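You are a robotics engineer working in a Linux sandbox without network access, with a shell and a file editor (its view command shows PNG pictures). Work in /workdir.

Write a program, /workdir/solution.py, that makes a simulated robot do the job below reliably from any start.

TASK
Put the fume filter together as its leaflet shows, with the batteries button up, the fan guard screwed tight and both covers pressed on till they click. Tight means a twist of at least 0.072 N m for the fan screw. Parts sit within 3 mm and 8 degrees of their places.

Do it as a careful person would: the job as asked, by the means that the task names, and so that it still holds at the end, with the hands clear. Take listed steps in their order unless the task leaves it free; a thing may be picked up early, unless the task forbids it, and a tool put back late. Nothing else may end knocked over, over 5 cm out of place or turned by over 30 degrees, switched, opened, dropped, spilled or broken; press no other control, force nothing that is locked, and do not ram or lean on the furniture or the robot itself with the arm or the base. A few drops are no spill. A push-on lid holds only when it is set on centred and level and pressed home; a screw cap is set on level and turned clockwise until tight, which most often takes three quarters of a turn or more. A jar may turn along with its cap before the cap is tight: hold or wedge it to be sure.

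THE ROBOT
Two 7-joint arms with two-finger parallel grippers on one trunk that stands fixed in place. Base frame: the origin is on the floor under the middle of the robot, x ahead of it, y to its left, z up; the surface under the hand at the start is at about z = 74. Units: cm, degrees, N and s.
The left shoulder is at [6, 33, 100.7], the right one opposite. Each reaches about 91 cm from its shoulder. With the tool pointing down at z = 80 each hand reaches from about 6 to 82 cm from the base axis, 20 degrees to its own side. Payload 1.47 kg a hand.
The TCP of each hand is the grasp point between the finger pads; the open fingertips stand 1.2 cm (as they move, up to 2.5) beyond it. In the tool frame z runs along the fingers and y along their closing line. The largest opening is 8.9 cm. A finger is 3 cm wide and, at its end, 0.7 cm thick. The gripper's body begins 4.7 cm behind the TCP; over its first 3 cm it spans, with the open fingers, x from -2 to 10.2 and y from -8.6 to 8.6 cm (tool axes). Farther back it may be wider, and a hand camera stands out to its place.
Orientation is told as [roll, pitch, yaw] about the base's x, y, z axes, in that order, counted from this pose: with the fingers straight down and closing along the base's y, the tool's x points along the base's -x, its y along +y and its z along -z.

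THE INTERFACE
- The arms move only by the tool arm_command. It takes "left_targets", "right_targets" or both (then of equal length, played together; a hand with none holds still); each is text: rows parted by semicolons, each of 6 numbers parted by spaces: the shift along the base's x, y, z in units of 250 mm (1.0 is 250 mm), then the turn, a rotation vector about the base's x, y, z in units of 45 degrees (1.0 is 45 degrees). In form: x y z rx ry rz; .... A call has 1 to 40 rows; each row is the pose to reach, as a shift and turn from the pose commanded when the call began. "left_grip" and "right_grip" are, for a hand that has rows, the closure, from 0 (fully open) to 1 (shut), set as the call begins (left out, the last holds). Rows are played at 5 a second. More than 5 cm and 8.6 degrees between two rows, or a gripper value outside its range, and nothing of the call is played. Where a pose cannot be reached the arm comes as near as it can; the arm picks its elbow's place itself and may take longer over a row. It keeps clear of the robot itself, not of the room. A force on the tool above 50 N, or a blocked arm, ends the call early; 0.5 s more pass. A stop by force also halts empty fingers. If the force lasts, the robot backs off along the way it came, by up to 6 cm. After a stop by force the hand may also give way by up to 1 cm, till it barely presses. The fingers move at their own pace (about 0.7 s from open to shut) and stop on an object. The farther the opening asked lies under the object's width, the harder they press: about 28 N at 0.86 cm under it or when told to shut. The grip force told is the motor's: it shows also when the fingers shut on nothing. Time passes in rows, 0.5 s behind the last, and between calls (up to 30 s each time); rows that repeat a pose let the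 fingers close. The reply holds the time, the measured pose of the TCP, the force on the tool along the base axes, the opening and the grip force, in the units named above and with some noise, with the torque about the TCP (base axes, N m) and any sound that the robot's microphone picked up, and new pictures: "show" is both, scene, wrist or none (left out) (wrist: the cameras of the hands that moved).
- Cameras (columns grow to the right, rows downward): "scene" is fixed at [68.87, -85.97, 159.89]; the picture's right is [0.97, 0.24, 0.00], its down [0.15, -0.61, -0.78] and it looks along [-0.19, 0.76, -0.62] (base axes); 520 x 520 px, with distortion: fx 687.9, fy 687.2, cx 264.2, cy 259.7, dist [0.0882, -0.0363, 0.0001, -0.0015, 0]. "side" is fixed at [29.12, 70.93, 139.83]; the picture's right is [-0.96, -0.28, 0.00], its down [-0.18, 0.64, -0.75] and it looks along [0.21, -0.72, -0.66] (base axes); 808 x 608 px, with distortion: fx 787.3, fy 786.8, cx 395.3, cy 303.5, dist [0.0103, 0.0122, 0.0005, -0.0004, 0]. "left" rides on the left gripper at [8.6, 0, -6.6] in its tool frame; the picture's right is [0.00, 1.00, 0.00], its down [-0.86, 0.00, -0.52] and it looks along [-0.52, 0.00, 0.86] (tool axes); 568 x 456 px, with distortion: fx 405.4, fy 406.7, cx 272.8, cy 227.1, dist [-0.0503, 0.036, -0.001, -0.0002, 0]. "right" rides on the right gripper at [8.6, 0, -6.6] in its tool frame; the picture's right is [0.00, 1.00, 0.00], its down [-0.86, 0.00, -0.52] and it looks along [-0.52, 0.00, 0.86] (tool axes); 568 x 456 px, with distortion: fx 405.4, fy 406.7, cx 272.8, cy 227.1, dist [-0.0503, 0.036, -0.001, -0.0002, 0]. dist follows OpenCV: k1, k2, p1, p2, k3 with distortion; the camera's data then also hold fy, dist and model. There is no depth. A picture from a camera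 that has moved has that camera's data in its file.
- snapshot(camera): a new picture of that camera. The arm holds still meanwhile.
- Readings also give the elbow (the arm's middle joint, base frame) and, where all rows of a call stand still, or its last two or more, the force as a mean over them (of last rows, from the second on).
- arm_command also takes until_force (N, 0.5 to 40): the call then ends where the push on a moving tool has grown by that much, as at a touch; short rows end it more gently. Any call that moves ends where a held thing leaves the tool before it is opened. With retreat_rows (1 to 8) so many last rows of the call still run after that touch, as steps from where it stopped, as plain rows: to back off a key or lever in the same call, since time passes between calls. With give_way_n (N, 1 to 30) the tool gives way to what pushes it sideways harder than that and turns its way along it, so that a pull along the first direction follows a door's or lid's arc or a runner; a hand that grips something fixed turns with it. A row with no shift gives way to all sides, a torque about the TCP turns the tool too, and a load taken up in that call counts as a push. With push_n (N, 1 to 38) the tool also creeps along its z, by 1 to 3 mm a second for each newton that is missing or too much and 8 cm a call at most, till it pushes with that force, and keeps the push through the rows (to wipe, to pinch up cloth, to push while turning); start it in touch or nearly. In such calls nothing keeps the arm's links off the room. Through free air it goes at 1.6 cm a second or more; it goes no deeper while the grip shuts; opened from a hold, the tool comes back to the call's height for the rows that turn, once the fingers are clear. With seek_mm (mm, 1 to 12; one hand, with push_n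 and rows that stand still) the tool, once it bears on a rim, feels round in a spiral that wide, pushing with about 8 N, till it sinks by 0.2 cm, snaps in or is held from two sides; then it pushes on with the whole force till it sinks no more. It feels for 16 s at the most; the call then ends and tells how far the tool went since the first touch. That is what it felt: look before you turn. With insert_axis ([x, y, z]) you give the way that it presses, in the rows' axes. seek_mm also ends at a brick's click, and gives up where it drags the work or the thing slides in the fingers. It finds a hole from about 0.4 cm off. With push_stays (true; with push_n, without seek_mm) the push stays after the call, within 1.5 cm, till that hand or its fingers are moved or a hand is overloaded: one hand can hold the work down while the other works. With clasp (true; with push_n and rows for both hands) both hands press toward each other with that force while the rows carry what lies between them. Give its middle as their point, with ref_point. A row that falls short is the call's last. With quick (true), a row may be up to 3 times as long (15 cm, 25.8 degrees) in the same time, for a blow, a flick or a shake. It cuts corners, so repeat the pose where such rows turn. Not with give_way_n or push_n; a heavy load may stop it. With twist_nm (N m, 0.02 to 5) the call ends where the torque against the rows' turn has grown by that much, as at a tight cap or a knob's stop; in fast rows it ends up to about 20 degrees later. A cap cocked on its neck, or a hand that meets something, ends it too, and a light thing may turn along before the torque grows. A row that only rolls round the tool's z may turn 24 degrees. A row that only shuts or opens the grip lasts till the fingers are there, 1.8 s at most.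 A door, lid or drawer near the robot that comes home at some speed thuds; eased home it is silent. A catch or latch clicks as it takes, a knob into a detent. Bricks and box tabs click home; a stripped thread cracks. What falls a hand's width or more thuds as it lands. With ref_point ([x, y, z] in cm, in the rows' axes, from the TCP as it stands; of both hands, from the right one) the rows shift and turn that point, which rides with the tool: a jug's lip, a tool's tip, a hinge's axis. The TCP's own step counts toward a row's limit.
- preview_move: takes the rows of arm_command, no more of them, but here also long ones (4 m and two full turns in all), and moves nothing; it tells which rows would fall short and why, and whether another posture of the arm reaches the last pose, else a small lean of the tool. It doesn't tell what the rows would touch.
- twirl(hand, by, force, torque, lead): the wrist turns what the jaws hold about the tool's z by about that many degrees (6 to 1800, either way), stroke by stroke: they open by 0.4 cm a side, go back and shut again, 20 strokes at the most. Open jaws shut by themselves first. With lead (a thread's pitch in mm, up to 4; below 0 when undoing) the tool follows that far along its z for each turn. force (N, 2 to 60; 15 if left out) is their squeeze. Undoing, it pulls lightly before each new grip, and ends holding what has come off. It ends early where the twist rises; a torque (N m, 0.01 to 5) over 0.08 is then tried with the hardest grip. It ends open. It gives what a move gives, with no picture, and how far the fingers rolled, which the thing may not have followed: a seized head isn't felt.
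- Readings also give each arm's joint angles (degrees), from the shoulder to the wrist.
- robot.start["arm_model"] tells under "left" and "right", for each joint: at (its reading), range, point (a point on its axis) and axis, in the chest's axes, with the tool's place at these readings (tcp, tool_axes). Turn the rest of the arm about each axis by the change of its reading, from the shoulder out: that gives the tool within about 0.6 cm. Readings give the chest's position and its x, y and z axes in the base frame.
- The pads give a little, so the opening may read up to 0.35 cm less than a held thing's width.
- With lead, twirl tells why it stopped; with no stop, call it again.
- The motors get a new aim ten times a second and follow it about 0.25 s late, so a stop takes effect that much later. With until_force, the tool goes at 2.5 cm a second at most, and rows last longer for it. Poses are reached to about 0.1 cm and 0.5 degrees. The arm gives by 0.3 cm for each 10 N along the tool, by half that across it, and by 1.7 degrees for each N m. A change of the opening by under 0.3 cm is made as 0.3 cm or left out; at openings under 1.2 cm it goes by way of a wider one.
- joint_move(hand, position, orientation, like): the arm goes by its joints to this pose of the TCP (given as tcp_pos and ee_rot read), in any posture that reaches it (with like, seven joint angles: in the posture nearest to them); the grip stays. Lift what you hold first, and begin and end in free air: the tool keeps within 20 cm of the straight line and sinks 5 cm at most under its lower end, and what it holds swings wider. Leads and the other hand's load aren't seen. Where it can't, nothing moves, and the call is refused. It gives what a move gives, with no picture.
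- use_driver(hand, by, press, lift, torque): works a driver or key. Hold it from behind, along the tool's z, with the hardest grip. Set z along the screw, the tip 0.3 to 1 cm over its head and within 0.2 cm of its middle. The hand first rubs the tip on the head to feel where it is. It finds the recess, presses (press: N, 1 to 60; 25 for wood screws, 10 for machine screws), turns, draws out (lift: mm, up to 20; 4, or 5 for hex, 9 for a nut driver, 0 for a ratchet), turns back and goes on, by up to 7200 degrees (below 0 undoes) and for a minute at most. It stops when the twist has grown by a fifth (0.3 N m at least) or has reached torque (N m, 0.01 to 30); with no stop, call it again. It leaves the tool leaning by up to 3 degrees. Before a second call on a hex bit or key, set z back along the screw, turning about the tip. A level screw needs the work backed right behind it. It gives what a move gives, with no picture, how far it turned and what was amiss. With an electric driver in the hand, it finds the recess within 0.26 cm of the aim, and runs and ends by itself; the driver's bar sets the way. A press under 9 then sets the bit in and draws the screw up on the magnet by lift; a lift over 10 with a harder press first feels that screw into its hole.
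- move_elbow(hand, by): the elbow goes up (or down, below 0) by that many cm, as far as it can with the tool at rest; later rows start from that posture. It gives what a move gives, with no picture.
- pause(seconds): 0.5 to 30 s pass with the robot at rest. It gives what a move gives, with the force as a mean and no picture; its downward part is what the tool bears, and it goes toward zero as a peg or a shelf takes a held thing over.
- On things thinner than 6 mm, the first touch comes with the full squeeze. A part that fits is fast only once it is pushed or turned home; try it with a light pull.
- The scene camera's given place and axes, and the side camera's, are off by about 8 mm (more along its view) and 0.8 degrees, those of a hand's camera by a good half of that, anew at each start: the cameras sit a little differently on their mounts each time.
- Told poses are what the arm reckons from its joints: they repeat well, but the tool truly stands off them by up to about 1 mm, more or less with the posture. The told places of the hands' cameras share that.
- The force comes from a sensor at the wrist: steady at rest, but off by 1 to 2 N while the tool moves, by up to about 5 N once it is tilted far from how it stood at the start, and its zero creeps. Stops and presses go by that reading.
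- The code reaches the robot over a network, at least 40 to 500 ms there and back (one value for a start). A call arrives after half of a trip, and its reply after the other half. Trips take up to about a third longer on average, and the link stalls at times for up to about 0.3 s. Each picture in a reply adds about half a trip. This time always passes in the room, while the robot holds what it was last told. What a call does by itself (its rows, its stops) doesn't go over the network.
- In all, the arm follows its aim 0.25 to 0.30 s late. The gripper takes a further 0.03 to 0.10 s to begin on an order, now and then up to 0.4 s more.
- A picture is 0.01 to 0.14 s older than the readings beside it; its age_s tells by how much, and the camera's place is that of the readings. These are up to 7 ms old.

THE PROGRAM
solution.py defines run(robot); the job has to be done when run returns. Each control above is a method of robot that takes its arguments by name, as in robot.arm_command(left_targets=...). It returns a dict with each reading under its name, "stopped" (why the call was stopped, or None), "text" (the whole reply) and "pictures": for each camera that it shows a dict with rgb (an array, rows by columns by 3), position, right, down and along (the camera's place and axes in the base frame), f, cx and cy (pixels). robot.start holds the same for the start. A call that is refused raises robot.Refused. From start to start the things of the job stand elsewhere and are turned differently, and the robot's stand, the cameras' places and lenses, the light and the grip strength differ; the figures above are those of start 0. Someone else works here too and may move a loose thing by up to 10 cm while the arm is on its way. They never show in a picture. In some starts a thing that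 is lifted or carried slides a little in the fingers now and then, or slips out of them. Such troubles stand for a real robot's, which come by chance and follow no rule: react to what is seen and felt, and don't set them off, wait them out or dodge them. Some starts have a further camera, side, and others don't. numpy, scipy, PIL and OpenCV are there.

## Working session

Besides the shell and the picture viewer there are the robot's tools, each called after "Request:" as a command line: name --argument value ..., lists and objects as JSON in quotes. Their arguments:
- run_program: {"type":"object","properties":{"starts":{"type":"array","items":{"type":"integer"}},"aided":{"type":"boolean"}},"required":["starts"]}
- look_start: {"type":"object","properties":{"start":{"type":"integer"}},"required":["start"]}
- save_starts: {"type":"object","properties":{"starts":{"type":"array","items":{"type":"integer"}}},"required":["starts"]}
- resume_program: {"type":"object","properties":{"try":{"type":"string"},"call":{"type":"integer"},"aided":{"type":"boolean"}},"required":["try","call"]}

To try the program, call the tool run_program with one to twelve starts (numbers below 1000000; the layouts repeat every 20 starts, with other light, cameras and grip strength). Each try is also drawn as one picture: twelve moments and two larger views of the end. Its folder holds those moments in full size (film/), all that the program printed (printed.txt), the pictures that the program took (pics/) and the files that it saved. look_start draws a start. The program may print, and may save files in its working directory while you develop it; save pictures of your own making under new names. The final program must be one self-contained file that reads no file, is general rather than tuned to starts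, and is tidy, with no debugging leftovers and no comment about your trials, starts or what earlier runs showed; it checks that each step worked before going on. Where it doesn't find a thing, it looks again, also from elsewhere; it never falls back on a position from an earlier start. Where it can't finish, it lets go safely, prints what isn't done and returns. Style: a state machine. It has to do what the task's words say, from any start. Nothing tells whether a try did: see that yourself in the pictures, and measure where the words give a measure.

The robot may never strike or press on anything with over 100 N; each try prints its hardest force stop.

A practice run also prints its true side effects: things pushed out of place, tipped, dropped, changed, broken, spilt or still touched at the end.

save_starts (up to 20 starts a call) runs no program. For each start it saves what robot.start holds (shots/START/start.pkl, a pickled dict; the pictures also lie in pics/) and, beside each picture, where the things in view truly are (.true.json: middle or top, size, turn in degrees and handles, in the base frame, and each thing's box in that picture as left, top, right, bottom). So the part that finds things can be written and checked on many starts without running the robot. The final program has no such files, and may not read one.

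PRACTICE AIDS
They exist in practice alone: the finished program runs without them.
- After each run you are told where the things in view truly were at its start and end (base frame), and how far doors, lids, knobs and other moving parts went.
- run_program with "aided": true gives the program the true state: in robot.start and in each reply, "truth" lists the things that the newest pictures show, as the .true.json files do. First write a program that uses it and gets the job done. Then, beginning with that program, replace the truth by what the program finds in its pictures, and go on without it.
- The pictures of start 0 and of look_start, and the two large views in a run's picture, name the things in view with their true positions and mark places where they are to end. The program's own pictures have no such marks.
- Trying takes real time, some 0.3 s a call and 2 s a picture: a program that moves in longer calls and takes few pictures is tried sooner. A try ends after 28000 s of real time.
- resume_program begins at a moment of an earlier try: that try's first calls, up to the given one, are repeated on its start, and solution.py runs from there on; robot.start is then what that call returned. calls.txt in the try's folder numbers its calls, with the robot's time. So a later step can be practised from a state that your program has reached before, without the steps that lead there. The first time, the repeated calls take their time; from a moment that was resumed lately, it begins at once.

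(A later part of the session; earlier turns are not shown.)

```bash
cd /workdir; cat src/g_planning.py src/h_arm.py | head -c 29500
```

```text
# --------------------------------------------------------------------------- planning

TRAVEL_HEIGHT = 6.7  # over the board: clear of any part that stands on it
CARRYING_STEP = 3.0  # from one row to the next


class Space:
    """The room that one hand has among the things."""

    def __init__(self, world, hand, without=None):
        self.world, self.hand = world, hand
        self.things = world.things(without)
        if not any(part.kind is DRIVER for part in world.parts):
            self.things += DRIVER.boxes.at(world.housing @ STAND)
        self.solids = self.things + (BENCH_BOXES + UNSEEN_BOXES).at(world.housing) + ARM_BASES

    def room(self, tool, width, load=Boxes(), enough=1.0):
        """The gap that hand, load and arm keep beyond their margins; -inf out of reach."""
        reached = posture(self.hand, tool)
        if reached is None:
            return -math.inf
        width = round(width, 1)
        room = (finger_boxes(width) + load).at(tool).gap(self.things, enough)
        if room > 0:
            room = min(room, hand_boxes(width).at(tool).gap(self.solids, enough + 0.4) - 0.4)
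        if room > 0:
            room = min(room, arm_boxes(reached[1], tool).gap(self.things, enough + 1) - 1)
        return room

    def room_along(self, poses, width, load=Boxes()):
        room = 1.0
        for pose in poses:
            room = min(room, self.room(pose, width, load))
            if room <= 0:
                break
        return room

    def arc(self, start, end, count):
        """So many poses on the tool's way from start to end when the joints turn evenly."""
        first, last = (posture(self.hand, pose)[0] for pose in (start, end))
        return [forward(self.hand, first + share * (last - first))[0] for share in np.arange(1, count + 1) / count]

    def between(self, start, end):
        """Poses on the straight way from start to end, turning as the joints would;
        None where the arm cannot follow them."""
        if any(posture(self.hand, pose) is None for pose in (start, end)):
            return None
        count = math.ceil(max(distance(start, end) / CARRYING_STEP, 1e-6))
        while True:
            poses = [placed_at(turned, shifted[:3, 3]) for turned, shifted
                     in zip(self.arc(start, end, count)[:-1], straight(start, end, count))] + [end]
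            swing = max(swivel(a, b) for a, b in zip([start] + poses, poses))
            if swing < 8:
                break
            count = math.ceil(count * swing / 7.5)
        postures = [posture(self.hand, pose) for pose in [start] + poses]
        if any(reached is None for reached in postures):
            return None
        return poses if np.abs(np.diff([angles for angles, _ in postures], axis=0)).max() < 30 else None

    def swings(self, start, leg, width):
        """As few poses of a leg as will do when the joints swing from each to the next."""
        arc, half = self.arc(start, leg[-1], len(leg)), len(leg) // 2
        if not half or (min(pose[2, 3] for pose in arc) > min(start[2, 3], leg[-1][2, 3]) - 0.8
                        and max(map(distance, arc, leg)) < 14
                        and self.room_along(arc, width) > 0.7 * self.room_along(leg, width)):
            return leg[-1:]
        return self.swings(start, leg[:half], width) + self.swings(leg[half - 1], leg[half:], width)

    def route(self, start, end, width, load=Boxes()):
        """Legs of poses that lead from start to end over the things, or None."""
        if posture(self.hand, end) is None:
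            return None
        wanted = 0.7 * max(0.01, min(self.room(pose, width, load) for pose in (start, end)))
        shoulder = np.array([6.0, 33 * SIDE[self.hand], 0.0])
        low = [(finger_boxes(round(width, 1)) + load).at(pose).corners()[..., 2].min()
               for pose in (start, end)]
        for rise, back in sorted(itertools.product((0, 3, 6, 10, 15), (0, 4, 9, 16)), key=sum):
            level = self.world.level(BOARD_TOP + TRAVEL_HEIGHT + rise)
            stops = [raised(pose, max(0.0, level - under)) for pose, under in zip((start, end), low)]
            stops = [shift(*back * unit((shoulder - pose[:3, 3]) * (1, 0.5, 0))) @ pose for pose in stops]
            legs = [self.between(a, b) for a, b in zip([start] + stops, stops + [end])
                    if not np.allclose(a, b, atol=1e-3)]
            if None not in legs and all(self.room_along(leg, width, load) >= wanted for leg in legs):
                return legs
        return None


def straight(start, end, count):
    """So many poses on the shortest way from start to end, the last at end."""
    spin, way = rotation_vector(end @ inverse(start)), end[:3, 3] - start[:3, 3]
    return [placed_at(nudge(np.r_[0, 0, 0, spin * share]) @ start, start[:3, 3] + way * share)
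            for share in np.arange(1, count + 1) / count]


def squared(kind, hold):
    """How a part at this pose in the tool ends up once the pads have centred and aligned it."""
    own = np.abs(hold[1, :3]).argmax()
    across = kind.is_round and abs(hold[1, 2]) < 0.75
    old = hold[:3, 2 if kind.is_round else own]
    new = old * (1, 0, 1) if across else Y * np.sign(old[1])
    point = place(hold, HEAD * Z * (kind is SCREW and across))
    return shift(*point * (1, 0, 1)) @ turn(np.cross(old, new) + 1e-12, angle_between(old, new)) @ shift(*-point) @ hold


@dataclass
class Transfer:
    """How one hand takes a part and puts it somewhere."""
    hand: str
    part: Part
    grip: Grip
    pose: np.ndarray  # the part's pose, or a turn of it that looks the same
    take: np.ndarray  # the tool's pose when the fingers shut
    opening: float
    cost: float
    goal: np.ndarray = None  # where the part is to be let go, in the housing's frame

    @property
    def hold(self):
        return squared(self.part.kind, inverse(self.take) @ self.pose)


class Planner:
    """Finds grips and places for one part."""

    def __init__(self, world, part, tools):
        self.world, self.part, self.kind, self.tools = world, part, part.kind, tools
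        self.spaces = {hand: Space(world, hand, part) for hand in HANDS}

    def deepest(self, pose, grip, floor=None):
        """How deep the fingers may go on the part at a pose before they meet the floor under it."""
        tool, width = pose @ grip.tool(0), round(grip.width, 1)
        if tool[2, 2] > -0.3:
            return -math.inf
        tips = (finger_boxes(width) + finger_boxes(min(OPEN, width + 1))).at(tool).corners()[::2].reshape(-1, 3)
        gap = (tips[:, 2] - (floor or self.world.floor(tips, self.part))).min()
        return min(grip.most, (gap - (0.0 if self.kind is SCREW else 0.17)) / -tool[2, 2])

    def hover(self, take, opening):
        """The tool's pose from which the part is looked at first."""
        hover = take @ shift(z=-6.5)
        lowest = finger_boxes(round(opening, 1)).at(hover).corners()[..., 2].min()
        return raised(hover, max(0.0, self.world.level(BOARD_TOP + TRAVEL_HEIGHT) - lowest))

    def room_to_take(self, hand, take, width, opening):
        space = self.spaces[hand]
        return min(space.room_along([take] + straight(take, self.hover(take, opening), 3), opening),
                   space.room_along([take, raised(take, 3.0)], width))

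    def effort(self, hand, pose):
        """A cost for poses far from where the hand is, near the end of its reach, or tried in vain."""
        angles = posture(hand, pose)[0]
        tight = np.clip(1 - np.minimum(angles - JOINT_RANGE[:, 0], JOINT_RANGE[:, 1] - angles) / 15, 0, 1)
        now = self.tools[hand]
        vain = sum(distance(pose, mishap) < 1.5 and swivel(pose, mishap) < 20 for mishap in self.world.mishaps)
        return 0.6 * tight.sum() + min(distance(pose, now), 10) / 60 + min(swivel(pose, now), 90) / 300 + vain

    def taking(self, hand, pose, grip, most):
        """The best way to take the part at a pose with a grip, at most so deep; None if there is none."""
        ways = []
        if self.kind.is_round and abs(pose[2, 2]) < 0.99:
            pose = frame(pose[:3, 2], np.cross(Z, pose[:3, 2]), pose[:3, 3])
        for variant in (pose @ spin for spin in self.kind.turns):
            roll = abs(variant[2] @ grip.pose[:, 1])
            if roll > (0.3 if self.kind.is_round else 0.45):
                continue
            depth = min(most, self.deepest(variant, grip))
            if depth < grip.least:
                continue
            take = variant @ grip.tool(depth)
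            for spare in (1.8, 0.9):
                opening = min(OPEN, grip.width + spare)
                room = self.room_to_take(hand, take, grip.width, opening)
                if room > 0.2:
                    cost = grip.cost + 2.8 - room - spare + most - depth + 3 * roll + self.effort(hand, take)
                    ways.append(Transfer(hand, self.part, grip, variant, take, opening, cost))
                if room > 0.2 or room == -math.inf:
                    break
        return cheapest(ways)

    def putting(self, transfer, goals):
        """The transfer with the best of the goals, or None where the hand has no room at any."""
        space, hold, width, ways = self.spaces[transfer.hand], transfer.hold, transfer.grip.width, []
        for goal in goals:
            put = goal @ inverse(hold)
            room = min(space.room(put, width),
                       space.room_along([put, raised(put, 2.5), raised(put, 5)], min(OPEN, width + 0.7)))
            if room > 0.08:
                ways.append(replace(transfer, goal=inverse(self.world.housing) @ goal,
                                    cost=transfer.cost + 1 - room + self.effort(transfer.hand, put) / 2))
        return cheapest(ways)

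    def transfers(self, pose, goals, grips, floor):
        """Transfers from a pose to one of the goals, over a floor: the best for each grip and hand."""
        for grip in sorted(grips, key=lambda grip: grip.cost):
            most = self.deepest(goals[0], grip, self.world.level(floor))
            for hand in HANDS if most >= grip.least else ():
                transfer = self.taking(hand, pose, grip, most)
                transfer = transfer and self.putting(transfer, goals)
                if transfer:
                    yield transfer

    def fitting(self, seat, pose=None):
        """The best transfer straight to a seat, which is given in the housing's frame; or None."""
        goals = [self.world.housing @ seat @ spin for spin in self.kind.turns if spin[2, 2] > 0]
        return cheapest(self.transfers(self.part.pose if pose is None else pose, goals,
                                       [grip for grip in self.kind.grips if grip.fits], COLLAR + 0.05))

    def driving_attitude(self, hand, head, hold):
        """The tool's attitude for driving a screw: upright if the arm reaches that, else leaning a little."""
        inward = np.cross(head - (6, 33 * SIDE[hand], 0), Z)
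        for lean in range(7):
            attitude = turn(inward, lean) @ facing(hand, 90)
            pose = placed_at(attitude, head - attitude[:3, :3] @ place(hold, DRIVER_TIP * Z))
            if self.spaces[hand].room_along([pose, raised(pose, 3.0)], DRIVER.size[1]) > 0:
                return attitude
        return None

    def driving(self, screws):
        """The best way to take the driver from behind, by a hand that reaches these screws; or None."""
        ways = []
        for hand, grip in itertools.product(HANDS, (grip for grip in DRIVER.grips if grip.tilt < 1)):
            transfer = self.part.pose[2, 2] > 0.98 and self.taking(hand, self.part.pose, grip, grip.most)
            attitudes = [self.driving_attitude(hand, place(screw, -SCREW_TIP * Z), transfer.hold)
                         for screw in screws] if transfer else [None]
            if all(attitude is not None for attitude in attitudes):
                lean = max(angle_between(attitude[:3, 2], -Z) for attitude in attitudes)
                back = frame(Z, (inverse(self.world.housing) @ transfer.pose)[:3, 1], STAND[:3, 3])
                ways.append(replace(transfer, cost=transfer.cost + lean, goal=back))
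        return cheapest(ways)

    def spots(self, rest):
        """Free places on the board for the part in a rest, the roomiest near the housing first."""
        things, found, spots = self.spaces["right"].things, [], []
        probe = Boxes.rod(0.5, 0.2, 3.0)
        reach = np.linalg.norm(place(rest, self.kind.hull)[:, :2], axis=1).max()
        for x, y in itertools.product(range(-27, 28, 3), range(-18, 8, 3)):
            spot = self.world.housing @ shift(x, y, BOARD_TOP)
            room = probe.at(spot).gap(things, 9.0) - reach
            if room > 0.6:
                found.append((math.hypot(x, y + 12) / 6 - min(room, 4.5), spot))
        for _, spot in sorted(found, key=lambda entry: entry[0]):
            if all(distance(spot, other) > 5 for other in spots):
                spots.append(spot)
        return spots[:8]

    def prospect(self, seat, pose, handy):
        """What the next transfer would cost from a pose: to the seat from a handy rest, else upright."""
        if handy:
            transfer = self.fitting(seat, pose)
        else:
            transfer = cheapest(self.taking(hand, pose, grip, grip.most) for hand in HANDS
                                for grip in self.kind.grips if abs(grip.tilt - 45) < 1)
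        return transfer.cost if transfer else math.inf

    def placings(self, seat):
        """Groups of poses in which the part would be good to be had: one group for each spot and rest."""
        for rest in (rest for rest in self.kind.rests if rest[2, 2] > -0.5):
            for spot in self.spots(rest):
                poses = [spot @ turn(Z, yaw) @ self.kind.resting(rest) for yaw in range(0, 360, 30)]
                period = 12 if rest[2, 2] < 0.99 else 1 if self.kind.is_round else 6
                costs = [self.prospect(seat, pose, rest is self.kind.rests[0]) for pose in poses[:period]]
                good = [pose for pose, cost in zip(poses, itertools.cycle(costs)) if cost < min(costs) + 0.5]
                if good:
                    yield good

    def staging(self, seat):
        """A transfer to a free place from which the part is better to be had, or None."""
        grips = [grip for grip in self.kind.grips
                 if any(self.taking(hand, self.part.pose, grip, grip.most) for hand in HANDS)]
        for goals in self.placings(seat) if grips else ():
            transfer = cheapest(itertools.islice(self.transfers(self.part.pose, goals, grips, BOARD_TOP), 6))
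            if transfer:
                return transfer
        return None


def cheapest(transfers):
    return min(filter(None, transfers), key=lambda transfer: transfer.cost, default=None)

# --------------------------------------------------------------------------- moving

class Arm:
    """One arm: keeps track of the commanded pose and moves by absolute poses."""

    def __init__(self, robot, hand):
        self.robot, self.hand, self.mount = robot, hand, Mount()
        self.reading = robot.start
        self.commanded = self.told
        self.gripped = None  # the opening at which the fingers stopped on a part
        self.sounds = ""

    def read(self, name):
        return self.reading[f"{self.hand}_{name}"]

    @property
    def told(self):
        pose = shift(*self.read("tcp_pos"))
        pose[:3, :3] = Rotation.from_euler("xyz", self.read("ee_rot"), degrees=True).as_matrix()
        return pose @ DOWN

    @property
    def tool(self):
        return self.mount.base @ self.told @ self.mount.tool

    @property
    def aim(self):
        return self.mount.base @ self.commanded @ self.mount.tool

    @property
    def width(self):
        return self.read("grip_width")

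    def as_told(self, pose):
        return inverse(self.mount.base) @ pose @ inverse(self.mount.tool)

    def call(self, control, **arguments):
        self.reading = getattr(self.robot, control)(**arguments)
        self.sounds += str(self.reading.get("heard") or "")
        if self.gripped and self.width < self.gripped - 0.3:
            self.gripped, self.commanded = None, self.told
            raise Trouble("the part has left the fingers")
        return self.reading["stopped"]

    def play(self, poses, opening=None, **options):
        """Plays poses as rows. Returns why the call was stopped, or None."""
        poses = [self.as_told(pose) for pose in poses]
        rows = [np.r_[(pose[:3, 3] - self.commanded[:3, 3]) / 25,
                      rotation_vector(pose @ inverse(self.commanded)) / 45] for pose in poses]
        options[f"{self.hand}_targets"] = ";".join(" ".join(f"{v:.6f}" for v in row) for row in rows)
        if opening is not None:
            options[f"{self.hand}_grip"] = float(np.clip(1 - opening / OPEN, 0, 1))
        stopped = self.call("arm_command", **options)
        strayed = stopped or distance(self.told, poses[-1]) > 1.5 or "push_n" in options
        self.commanded = self.told if strayed else poses[-1]
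        return stopped

    def glide(self, target, step=3.0, rest=0, **options):
        """Goes straight to a pose, step cm a row, and stays there for rest rows."""
        count = math.ceil(max(distance(target, self.aim) / step, swivel(target, self.aim) / 7, 1e-6))
        return self.play(straight(self.aim, target, min(count, 40 - rest)) + [target] * rest, **options)

    def follow(self, legs):
        """Plays the legs of a route, coming to rest at each corner."""
        poses = [pose for leg in legs for pose in leg + leg[-1:]]
        for first in range(0, len(poses), 40):
            stopped = self.play(poses[first:first + 40])
            if stopped:
                return stopped
        return None

    def steer(self, target, steps=3, **options):
        """Goes to a pose in a few calls, each making up for what the one before fell short."""
        for pose in straight(self.tool, target, steps):
            stopped = self.glide(pose @ inverse(self.tool) @ self.aim, 0.5, **options)
            if stopped:
                return stopped
        return None

    def feel(self, target, force, step=0.5):
        """Goes to a pose, or as far as a touch: a stop past which a further go does not get."""
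        for go in range(4):
            before = self.tool
            if not self.glide(target, step, until_force=force):
                return False
            if go and distance(before, self.tool) < 0.1:
                break
        return True

    def press(self, pushes):
        """Presses along the tool, ever harder, till something is heard to snap. Returns whether it was."""
        for push in pushes:
            if "snap" not in self.sounds:
                self.play([self.aim] * 8, push_n=push)
        return "snap" in self.sounds

    def set_opening(self, opening):
        self.gripped = None
        self.play([self.aim], opening)

    def swing(self, target):
        """Goes by the joints to a pose in free air. Unlike rows, this ends in the posture that was planned."""
        told = self.as_told(target)
        angles = Rotation.from_matrix((told @ inverse(DOWN))[:3, :3]).as_euler("xyz", degrees=True)
        stopped = self.call("joint_move", hand=self.hand, position=told[:3, 3].tolist(),
                            orientation=angles.tolist(), like=posture(self.hand, target)[0].tolist())
        self.commanded = self.told if stopped else told
        return stopped

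    def look(self):
        return View(self.robot.snapshot(camera=self.hand)["pictures"][self.hand], self.width, self.mount)


GLANCES = ((0, 0), (90, 0), (90, 50), (180, 10), (45, 15), (135, 15), (90, 31), (0, 15), (45, -10))


def parked(hand):
    return placed_at(facing(hand, 60), (28, SIDE[hand] * 50, 105))


class Rig:
    """The two arms at the bench: one works while the other waits aside."""

    def __init__(self, robot, world):
        self.world = world
        self.arms = {hand: Arm(robot, hand) for hand in HANDS}
        self.arm = self.arms["right"]
        self.part = self.hold = None  # the part in the fingers, and its pose in the tool
        self.hold_seen = False        # whether the last look bore that pose out

    @property
    def load(self):
        return self.part.kind.boxes.at(self.hold) if self.part else Boxes()

    @property
    def held(self):
        return self.arm.tool @ self.hold

    def use(self, hand):
        if hand != self.arm.hand:
            self.travel(parked(self.arm.hand))
            self.arm = self.arms[hand]

    def rise(self):
        """Goes straight up until the fingers and their load are over the parts."""
        lowest = (finger_boxes(round(self.arm.width, 1)) + self.load).at(self.arm.tool).corners()[..., 2].min()
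        way = self.world.level(BOARD_TOP + TRAVEL_HEIGHT) - lowest
        if way > 0.1:
            self.arm.glide(raised(self.arm.aim, way), 2.0)

    def travel(self, goal):
        """Goes to a pose over the things: with a load on a straight way, else by the joints."""
        arm, space = self.arm, Space(self.world, self.arm.hand, self.part)
        legs = space.route(arm.aim, goal, arm.width, self.load)
        if legs is None and not self.part:
            self.rise()
            arm.swing(parked(arm.hand))
            legs = space.route(arm.aim, goal, arm.width)
        if legs is None:
            raise Trouble("the arm finds no way")
        if self.part:
            stopped = arm.follow(legs)
        else:
            stopped = any(arm.swing(pose) for leg in legs for pose in space.swings(arm.aim, leg, arm.width))
        if stopped or distance(arm.tool, goal) > 0.8 or swivel(arm.tool, goal) > 3:
            raise Trouble("the arm was stopped on its way")

    def outlook(self, hand, yaw, pitch, point, away):
        """A free pose from which the hand's camera sees a point from about so far; or None."""
        space = Space(self.world, hand)
        for more in range(0, 10, 2):
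            pose = aimed_at(facing(hand, yaw, pitch), point, away + more)
            lowest = (finger_boxes(OPEN) + hand_boxes(OPEN)).at(pose).corners()[..., 2].min()
            if lowest > self.world.level(BOARD_TOP + TRAVEL_HEIGHT) and space.room(pose, OPEN) > 0.6:
                return pose
        return None

    def views_from(self, hand, poses):
        self.use(hand)
        views = []
        for pose in poses:
            self.travel(pose)
            views.append(self.arm.look())
        return views

    def views_of(self, point, away=19):
        """Up to four views of a point from different sides, by the hand that is best placed for it."""
        poses = {hand: [self.outlook(hand, yaw, pitch, point, away) for yaw, pitch in GLANCES] for hand in HANDS}
        hand = max(HANDS, key=lambda hand: 2 * sum(pose is not None for pose in poses[hand][:4])
                   + 1.5 * (hand == self.arm.hand) + SIDE[hand] * point[1] / 20)
        return self.views_from(hand, [pose for pose in poses[hand] if pose is not None][:4])

    def grasp(self, transfer):
        """Shuts the fingers on a part and checks that they hold it as planned."""
        arm, kind, width = self.arm, transfer.part.kind, transfer.grip.width
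        hold = squared(kind, inverse(arm.tool) @ transfer.pose)
        arm.set_opening(0.0 if kind in (SCREW, DRIVER) else width - 0.9)
        least = width - 0.4 if kind is not SCREW else 0.8 if transfer.grip.fits else 0.35
        if not least < arm.width < width + (0.4 if kind is not SCREW or transfer.grip.fits else 1.5):
            arm.set_opening(transfer.opening)
            raise Trouble("the fingers missed the part")
        arm.gripped, self.part, self.hold = arm.width, transfer.part, hold

    def check_hold(self, views):
        """Measures how the part sits in the fingers, where it may have slid. The views show it
        before different grounds. A screw's lean cannot be told from them, so that is left as it is."""
        view, kind = views[-1], self.part.kind
        views, guess = [other.as_from(view) for other in views], view.tool @ self.hold
        pivot = placed_at(view.tool, guess[:3, 3])
        if kind is SCREW:
            fit = fit_pose(views, kind.edges, guess, (0.01, 0.01, 0.15, 0.1, 0.1, 0.1), NEAR[1:], pivot=guess)
            firm = slid = fit  #DEV
        else:
            firm = fit_pose(views, kind.edges, guess, (0.1, 0.03, 0.03, 0.2, 0.3, 0.2), NEAR[1:], pivot=pivot)
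            slid = max((fit_pose(views, kind.edges, raised(pivot @ turn(Y, spin) @ inverse(pivot) @ guess, -sag),
                                 (0.3, 0.03, 0.3, 0.2, 5, 0.2), NEAR, pivot=pivot)
                        for sag in (0, 0.3, 0.7) for spin in (0, -8, 8)), key=lambda fit: fit.share)
            fit = slid if slid.share > firm.share + 0.15 else firm
        note("hold", kind.name, six(inverse(pivot) @ fit.pose @ inverse(guess) @ pivot), round(firm.share, 2), round(slid.share, 2), fit.count); show(view, kind.edges, fit.pose, "hold")  #DEV
        self.hold_seen = fit.share > 0.3
        if self.hold_seen:
            self.hold = inverse(view.tool) @ fit.pose

    def come_down(self, tool):
        """Brings the held part down to a pose of the tool and checks its hold. Returns the last view."""
        self.travel(raised(tool, 2.5))
        views = [self.arm.look()]
        self.arm.glide(tool, 1.0, until_force=5)
        views.append(self.arm.look())
        self.check_hold(views)
        return views[-1]

    def carrying(self, pose, over=0.0):
        """The tool's pose that has the held part so far over a pose."""
        return raised(pose, over) @ inverse(self.hold)

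    def lower(self, pose, force, rim=0.0, beyond=0.3):
        """Lowers the held part to a little beyond a pose, or till it bears on something; it creeps
        past a rim that lies so far over the pose. Returns how far over the pose it ends."""
        for over, step in ((max(rim - 0.3, -beyond), 0.06), (-beyond, 0.3)):
            way = pose[2, 3] + over - self.held[2, 3]
            if way < -0.1 and self.arm.feel(raised(self.arm.aim, way), force, step):
                break
        note("lowered", six(shift(*-pose[:3, 3]) @ self.held @ inverse(pose) @ shift(*pose[:3, 3])))  #DEV
        return self.held[2, 3] - pose[2, 3]

    def release(self):
        self.part.pose = self.held
        self.arm.set_opening(np.clip(self.arm.width + 0.8, 1.8, OPEN))
        self.part = self.hold = None
        self.arm.glide(raised(self.arm.aim, 5), 2.0)
```

```bash
cd /workdir; cat src/c_vision.py
```

```text
# --------------------------------------------------------------------------- pictures and edges

@dataclass
class Mount:
    """How a hand's camera, fingers and base stand off their told poses, and the camera's cast."""
    camera: np.ndarray = field(default_factory=lambda: np.eye(4))
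    tool: np.ndarray = field(default_factory=lambda: np.eye(4))
    base: np.ndarray = field(default_factory=lambda: np.eye(4))
    white: np.ndarray = field(default_factory=lambda: np.zeros(2))


def ramp(values, none, full):
    return np.clip((values - none) / (full - none), 0, 1)


class View:
    """One picture of a hand camera, with where it was taken."""

    def __init__(self, picture, width, mount):
        self.width, self.mount, self.shades = width, mount, None
        self.rgb = picture["rgb"].astype(np.float32)
        self.soft = cv2.GaussianBlur(self.rgb, (0, 0), 1.0)
        self.told = frame(picture["along"], picture["down"], picture["position"])
        self.focal = np.array([picture["f"], picture.get("fy", picture["f"])])
        self.centre = np.array([picture["cx"], picture["cy"]])
        self.dist = np.array(picture.get("dist", np.zeros(5)), float)
        self.size = np.array(self.rgb.shape[1::-1])

    @property
    def pose(self):
        return self.mount.base @ self.told @ self.mount.camera

    @property
    def tool(self):
        return self.mount.base @ self.told @ inverse(LENS) @ self.mount.tool

    @property
    def eye(self):
        return self.pose[:3, 3]

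    def project(self, points, camera=None):
        local = place(inverse(self.pose if camera is None else camera), points)
        flat = np.clip(local[..., :2] / np.maximum(local[..., 2:], 0.5), -1.5, 1.5)
        x, y = flat[..., 0], flat[..., 1]
        k1, k2, p1, p2, k3 = self.dist
        r2 = x * x + y * y
        radial = 1 + r2 * (k1 + r2 * (k2 + r2 * k3))
        bent = np.stack([x * radial + 2 * p1 * x * y + p2 * (r2 + 2 * x * x),
                         y * radial + 2 * p2 * x * y + p1 * (r2 + 2 * y * y)], -1)
        return bent * self.focal + self.centre

    def rays(self, pixels):
        matrix = np.array([[self.focal[0], 0, self.centre[0]],
                           [0, self.focal[1], self.centre[1]], [0, 0, 1]])
        flat = cv2.undistortPoints(np.reshape(pixels, (-1, 1, 2)).astype(float), matrix, self.dist)
        return unit(np.c_[flat[:, 0], np.ones(len(flat))]) @ self.pose[:3, :3].T

    def on_level(self, pixels, height):
        """Where the pixels' rays meet a level plane."""
        rays = self.rays(pixels)
        return self.eye + rays * (height - self.eye[2]) / np.minimum(rays[:, 2:], -0.05)

    def sample(self, pixels, image=None):
        pixels = pixels.astype(np.float32)
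        return cv2.remap(self.rgb if image is None else image, pixels[..., 0], pixels[..., 1],
                         cv2.INTER_LINEAR, borderMode=cv2.BORDER_REPLICATE)

    def inside(self, pixels, border=4):
        return ((pixels > border) & (pixels < self.size - 1 - border)).all(-1)

    def fingers(self, margin=0.2):
        width = round(self.width + 0.2, 2)  # their inner faces are known better than the rest
        inner, tip = width / 2, fingertip(width)
        links = Boxes.spanning(*((-1.6, 1.6, side * inner, side * (inner + 2), tip - 6, tip - 3.5)
                                 for side in (-1, 1)))
        return (finger_boxes(width) + links).grown(margin).at(self.tool)

    def as_from(self, other):
        """This picture as if it were taken from another's place: true for what the hand holds."""
        twin = copy.copy(self)
        twin.told = other.told
        return twin

    def outline(self, boxes):
        """A mask of the pixels that the boxes cover."""
        mask = np.zeros(self.rgb.shape[:2], np.uint8)
        for corners in self.project(boxes.corners()):
            cv2.fillConvexPoly(mask, cv2.convexHull(np.round(corners).astype(np.int32)), 1)
        return mask

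    def free(self):
        """A mask of the pixels that the hand's own fingers leave free."""
        return 1 - self.outline(self.fingers())

    @property
    def tint(self):
        """How much greener and how much bluer than red each pixel is."""
        logs = np.log(self.soft + 4)
        return logs[..., 1:] - logs[..., :1]

    def slopes(self):
        """For each of eight directions, how clearly the picture changes along it, from -1 to 1."""
        logs = np.log(self.soft + 20)
        across, down = (cv2.Sobel(logs, -1, dx, 1 - dx, scale=0.125) for dx in (1, 0))
        steep = np.array([np.sqrt(((x * across + y * down) ** 2).mean(2))
                          for x, y, _ in compass(16)[:8].astype(np.float32)])
        steep *= (steep / (steep.max(0) + 1e-6)) ** 6
        clear = np.array([cv2.GaussianBlur(layer / (layer + 0.02), (0, 0), 1.2) for layer in steep])
        return (clear - 0.6 * clear.mean(0)).astype(np.float16)

    def ground(self):
        """The rays of every fourth pixel, as a picture."""
        columns, rows = np.meshgrid(*(np.arange(1.5, end, 4) for end in self.size))
        return self.rays(np.stack([columns, rows], -1)).reshape(*rows.shape, 3)

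    def covered(self, boxes):
        """A coarse mask of the pixels that boxes cover, however far these reach out of the picture."""
        hidden = boxes.hide(self.eye, self.eye + 200 * self.ground.reshape(-1, 3))
        return cv2.resize(hidden.reshape(self.ground.shape[:2]).astype(np.float32), self.size) > 0.5


class Edges:
    """Points on edges: each with the edge's way, the normals of the two faces that meet
    there, and the way to its darker side (zero where either side may be darker).
    Between the facets of a round wall an edge shows only as part of the outline.
    The core is a part of the body that may hide some of its own edges."""

    def __init__(self, rows=(), core=None):
        self.rows, self.core = np.reshape(rows, (-1, 5, 3)).astype(float), core
        self.points, self.ways, self.first, self.second, self.dark = self.rows.swapaxes(0, 1)

    def __add__(self, other):
        return Edges(np.r_[self.rows, other.rows], self.core or other.core)

    def at(self, pose):
        rows = self.rows @ pose[:3, :3].T
        rows[:, 0] += pose[:3, 3]
        return Edges(rows, self.core and self.core.at(pose))

    def facing(self, eye):
        """Which of the edges the body itself leaves in sight."""
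        sight = unit(eye - self.points)
        first, second = (self.first * sight).sum(1), (self.second * sight).sum(1)
        bend = 1 - (self.first * self.second).sum(1)
        shown = np.where((bend > 1e-6) & (bend < 0.2), first * second < 0, np.maximum(first, second) > 0.08)
        shown &= np.abs((self.ways * sight).sum(1)) < 0.97
        if self.core:
            shown[shown] = ~self.core.hide(eye, self.points[shown])
        return shown

    @classmethod
    def line(cls, start, end, first, second, dark=(0, 0, 0), spacing=0.25):
        way = np.subtract(end, start)
        length = np.linalg.norm(way)
        inset = min(0.15 / length, 0.3)
        steps = np.linspace(inset, 1 - inset, max(2, round(length / spacing)))
        return cls([(start + step * way, way / length, first, second, dark) for step in steps])

    @classmethod
    def ring(cls, middle, radius, dark=0.0, normal=Z, rim=False):
        """A level circle; dark is 1 where its inside is darker, -1 where its outside is."""
        return cls([(middle + radius * out, np.cross(Z, out), normal, out if rim else normal,
                     -dark * out) for out in compass(max(14, round(radius * 25)))])

    @classmethod
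    def wall(cls, radius, low, high, dark=0.0, spacing=0.25):
        """A round wall about the z axis, dark as for a ring."""
        outs, edges = compass(36), cls()
        for one, two in zip(outs, np.roll(outs, 1, 0)):
            out = unit(one + two)
            edges += cls.line(radius * out + low * Z, radius * out + high * Z, one, two,
                              -dark * out, spacing)
        return edges

    @classmethod
    def cylinder(cls, radius, low, high, spacing=0.25):
        return (cls.wall(radius, low, high, spacing=spacing) + cls.ring(high * Z, radius, rim=True)
                + cls.ring(low * Z, radius, normal=-Z, rim=True))

    @classmethod
    def skin(cls, loops, borders):
        """A smooth body through loops of points, which run anticlockwise and from below.
        borders gives the darker side for the loops at which its colour changes."""
        along, upward = np.roll(loops, -1, 1) - loops, np.diff(loops, axis=0)
        faces, none = unit(np.cross(along[:-1] + along[1:], upward)), np.zeros_like(upward)
        middles, along = loops + along / 2, unit(along)
        hoops = np.stack([middles[1:-1], along[1:-1], faces[1:], faces[:-1], none[1:]], 2)
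        edges = (cls(np.stack([loops[:-1] + upward / 2, unit(upward), faces, np.roll(faces, 1, 1), none], 2))
                 + cls(hoops[(faces[1:] * faces[:-1]).sum(2) < 0.9995]))
        for k, dark in borders.items():
            edges += cls(np.stack([middles[k], along[k], faces[k], faces[k], dark * upward[k]], 1))
        return edges

    @classmethod
    def rectangle(cls, middle, length, width, dark=0.0, normal=Z):
        """A level rectangle, dark as for a ring."""
        edges = cls()
        for out, along, reach, half in ((X, Y, length / 2, width / 2), (Y, X, width / 2, length / 2)):
            for side in (-1, 1):
                centre = middle + side * reach * out
                edges += cls.line(centre - half * along, centre + half * along,
                                  normal, normal, -dark * side * out)
        return edges

    @classmethod
    def box(cls, size):
        half, edges = np.diag(size) / 2, cls()
        for axis in range(3):
            for one, two in itertools.product((-1, 1), repeat=2):
                a, b = one * half[axis - 1], two * half[axis - 2]
                edges += cls.line(a + b - half[axis], a + b + half[axis], unit(a), unit(b))
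        return edges


def box_skin(size, spacing=0.55):
    """Patches of a box's surface: their middles, and normals as long as their areas."""
    patches = []
    for axis, side in itertools.product(range(3), (-1, 1)):
        counts = [1 if k == axis else max(2, round(size[k] / spacing)) for k in range(3)]
        steps = [[side / 2] if k == axis else (np.arange(n) + 0.5) / n - 0.5 for k, n in enumerate(counts)]
        normal = side * np.eye(3)[axis] * np.prod(size) / size[axis] / np.prod(counts)
        patches += [(np.multiply(step, size), normal) for step in itertools.product(*steps)]
    return np.array(patches)


def round_skin(radius, low, high, spacing=0.45, ends=True):
    """Patches of a cylinder about the z axis, as box_skin gives them."""
    count, outs = max(2, round((high - low) / spacing)), compass(12)
    patches = [(radius * out + z * Z, out * math.pi * radius * (high - low) / (6 * count))
               for z in low + (np.arange(count) + 0.5) * (high - low) / count for out in outs]
    return np.array(patches + [(0.7 * radius * out + z * Z, side * Z * math.pi * radius ** 2 / 6)
                               for z, side in ((low, -1), (high, 1)) for out in outs[::2] if ends])


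@dataclass
class Marks:
    """Edge points of a model and where they were found in one view."""
    view: View
    points: np.ndarray
    pixels: np.ndarray
    normals: np.ndarray
    weights: np.ndarray

    def errors(self, pose, camera=None):
        """How far the model's points lie off the edges found, in pixels."""
        off = self.view.project(place(pose, self.points), camera) - self.pixels
        return (off * self.normals).sum(1)

    def support(self, pose, tolerance=0.9):
        """How many of the model's points have an edge right there."""
        return float(self.weights @ (np.abs(self.errors(pose)) < tolerance))


def edge_strength(slope, darker):
    """The strength of colour slopes; zero where they darken toward the wrong side."""
    return np.sqrt((slope ** 2).mean(-1)) * (slope.sum(-1) * darker[:, None] <= 0)


def best_slide(view, pixels, normals, darker, slide):
    """The shift of up to slide pixels that lays the whole model best on the picture's edges."""
    steps = np.linspace(-slide, slide, 2 * math.ceil(slide / 1.5) + 1)
    shifts = np.stack(np.meshgrid(steps, steps), -1).reshape(-1, 2)
    some = slice(None, None, 1 + len(pixels) // 160)
    spots, normals = pixels[some, None] + shifts, normals[some, None]
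    slope = (view.sample(spots + 1.2 * normals, view.soft)
             - view.sample(spots - 1.2 * normals, view.soft)) / 2.4
    strength = edge_strength(slope, darker[some])
    merit = (strength / (strength + 3)).mean(0) * (1 - 0.04 * (shifts ** 2).sum(1) / slide ** 2)
    return shifts[merit.argmax()]


def find_marks(view, edges, pose, reach, screens, slide=0):
    """Looks across each visible edge of a model, up to reach pixels, for the picture's edge."""
    seen = edges.at(pose)
    pixels = view.project(seen.points)
    keep = seen.facing(view.eye) & view.inside(pixels)
    keep[keep] = ~screens.hide(view.eye, seen.points[keep])
    if not keep.any():
        return Marks(view, np.zeros((0, 3)), np.zeros((0, 2)), np.zeros((0, 2)), np.zeros(0))
    points, pixels = seen.points[keep], pixels[keep]
    ways = unit(view.project(points + 0.01 * seen.ways[keep]) - pixels)
    normals = ways[:, ::-1] * (1, -1)
    darker = np.sign(((view.project(points + 0.01 * seen.dark[keep]) - pixels) * normals).sum(1))
    if slide:
        pixels = pixels + best_slide(view, pixels, normals, darker, slide)
    steps = np.arange(-reach - 3, reach + 3.01, 0.5)
    across = pixels[:, None] + steps[None, :, None] * normals[:, None]
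    profile = sum(view.sample(across + beside * ways[:, None]) for beside in (-2, -0.7, 0.7, 2)) / 4
    strength = edge_strength(2 * ndimage.gaussian_filter1d(profile, 1.6, axis=1, order=1), darker)
    peaks = (strength >= np.roll(strength, 1, 1)) & (strength > np.roll(strength, -1, 1))
    merit = np.sqrt(strength) * np.exp(-0.8 * (steps / reach) ** 2) * peaks * (np.abs(steps) <= reach)
    best, each = np.clip(merit.argmax(1), 1, len(steps) - 2), np.arange(len(points))
    before, top, after = (strength[each, best + k] for k in (-1, 0, 1))
    offset = steps[best] + 0.25 * np.clip((after - before) / (2 * top - before - after + 1e-6), -1, 1)
    weights = np.clip((top - 0.6) / 2.5, 0, 1) * (merit[each, best] > 0)
    return Marks(view, edges.points[keep], pixels + offset[:, None] * normals, normals, weights)


def robust_solve(errors_of, weights, spreads, scale, prior=None, rounds=3):
    """Gauss-Newton for small steps that make the errors (pixels) least, with outliers
    beyond about scale left out. Each step is drawn to -prior as if known to its spread."""
    spreads = np.asarray(spreads, float)
    prior = np.zeros(len(spreads)) if prior is None else prior
    errors = errors_of(np.zeros(len(spreads)))
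    slopes = np.column_stack([(errors_of(1e-3 * way) - errors) / 1e-3 for way in np.eye(len(spreads))])
    step = np.zeros(len(spreads))
    for _ in range(rounds):
        trust = weights / (1 + ((errors + slopes @ step) / scale) ** 2) ** 2
        step = np.linalg.solve(slopes.T * trust @ slopes + np.diag(spreads ** -2.0),
                               -slopes.T * trust @ errors - prior / spreads ** 2)
    return step


FAR = ((5, 25), (4, 8), (3, 0), (3, 0), (2, 0), (2, 0))  # rounds of a fit: reach and slide
NEAR = ((4, 7), (4, 0), (3, 0), (2, 0), (2, 0))


@dataclass
class Fit:
    pose: np.ndarray
    marks: list

    @property
    def count(self):
        return sum(len(marks.points) for marks in self.marks)

    @property
    def share(self):
        """The share of the model's visible edges that the pictures bear out."""
        return sum(marks.support(self.pose) for marks in self.marks) / max(self.count, 12)


def fit_pose(views, edges, guess, spreads, rounds, screens=Boxes(), pivot=None):
    """Moves a model from a guess till its edges lie on the pictures'. The guess is good to its
    spreads along and about the axes of pivot: by default the base's axes at the model's middle."""
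    pivot = shift(*guess[:3, 3]) if pivot is None else pivot
    local, step = inverse(pivot) @ guess, np.zeros(6)
    for reach, slide in rounds:
        marks = [find_marks(view, edges, pivot @ nudge(step) @ local, reach, screens + view.fingers(), slide)
                 for view in views]
        step = step + robust_solve(
            lambda more: np.concatenate([m.errors(pivot @ nudge(step + more) @ local) for m in marks]),
            np.concatenate([m.weights for m in marks]), spreads, 30 if slide else reach / 2.5, step)
    return Fit(pivot @ nudge(step) @ local, marks)


def refit(views, edges, guess, spreads, screens):
    """A fit near a guess; or one farther along the bench, where the views bear that out much better."""
    near = fit_pose(views, edges, guess, spreads, NEAR, screens)
    if near.share > 0.8:
        return near
    far = fit_pose(views, edges, guess, np.multiply(spreads, (5, 5, 1, 1, 1, 4)), FAR, screens)
    return far if far.share > max(0.7, near.share + 0.15) else near
```

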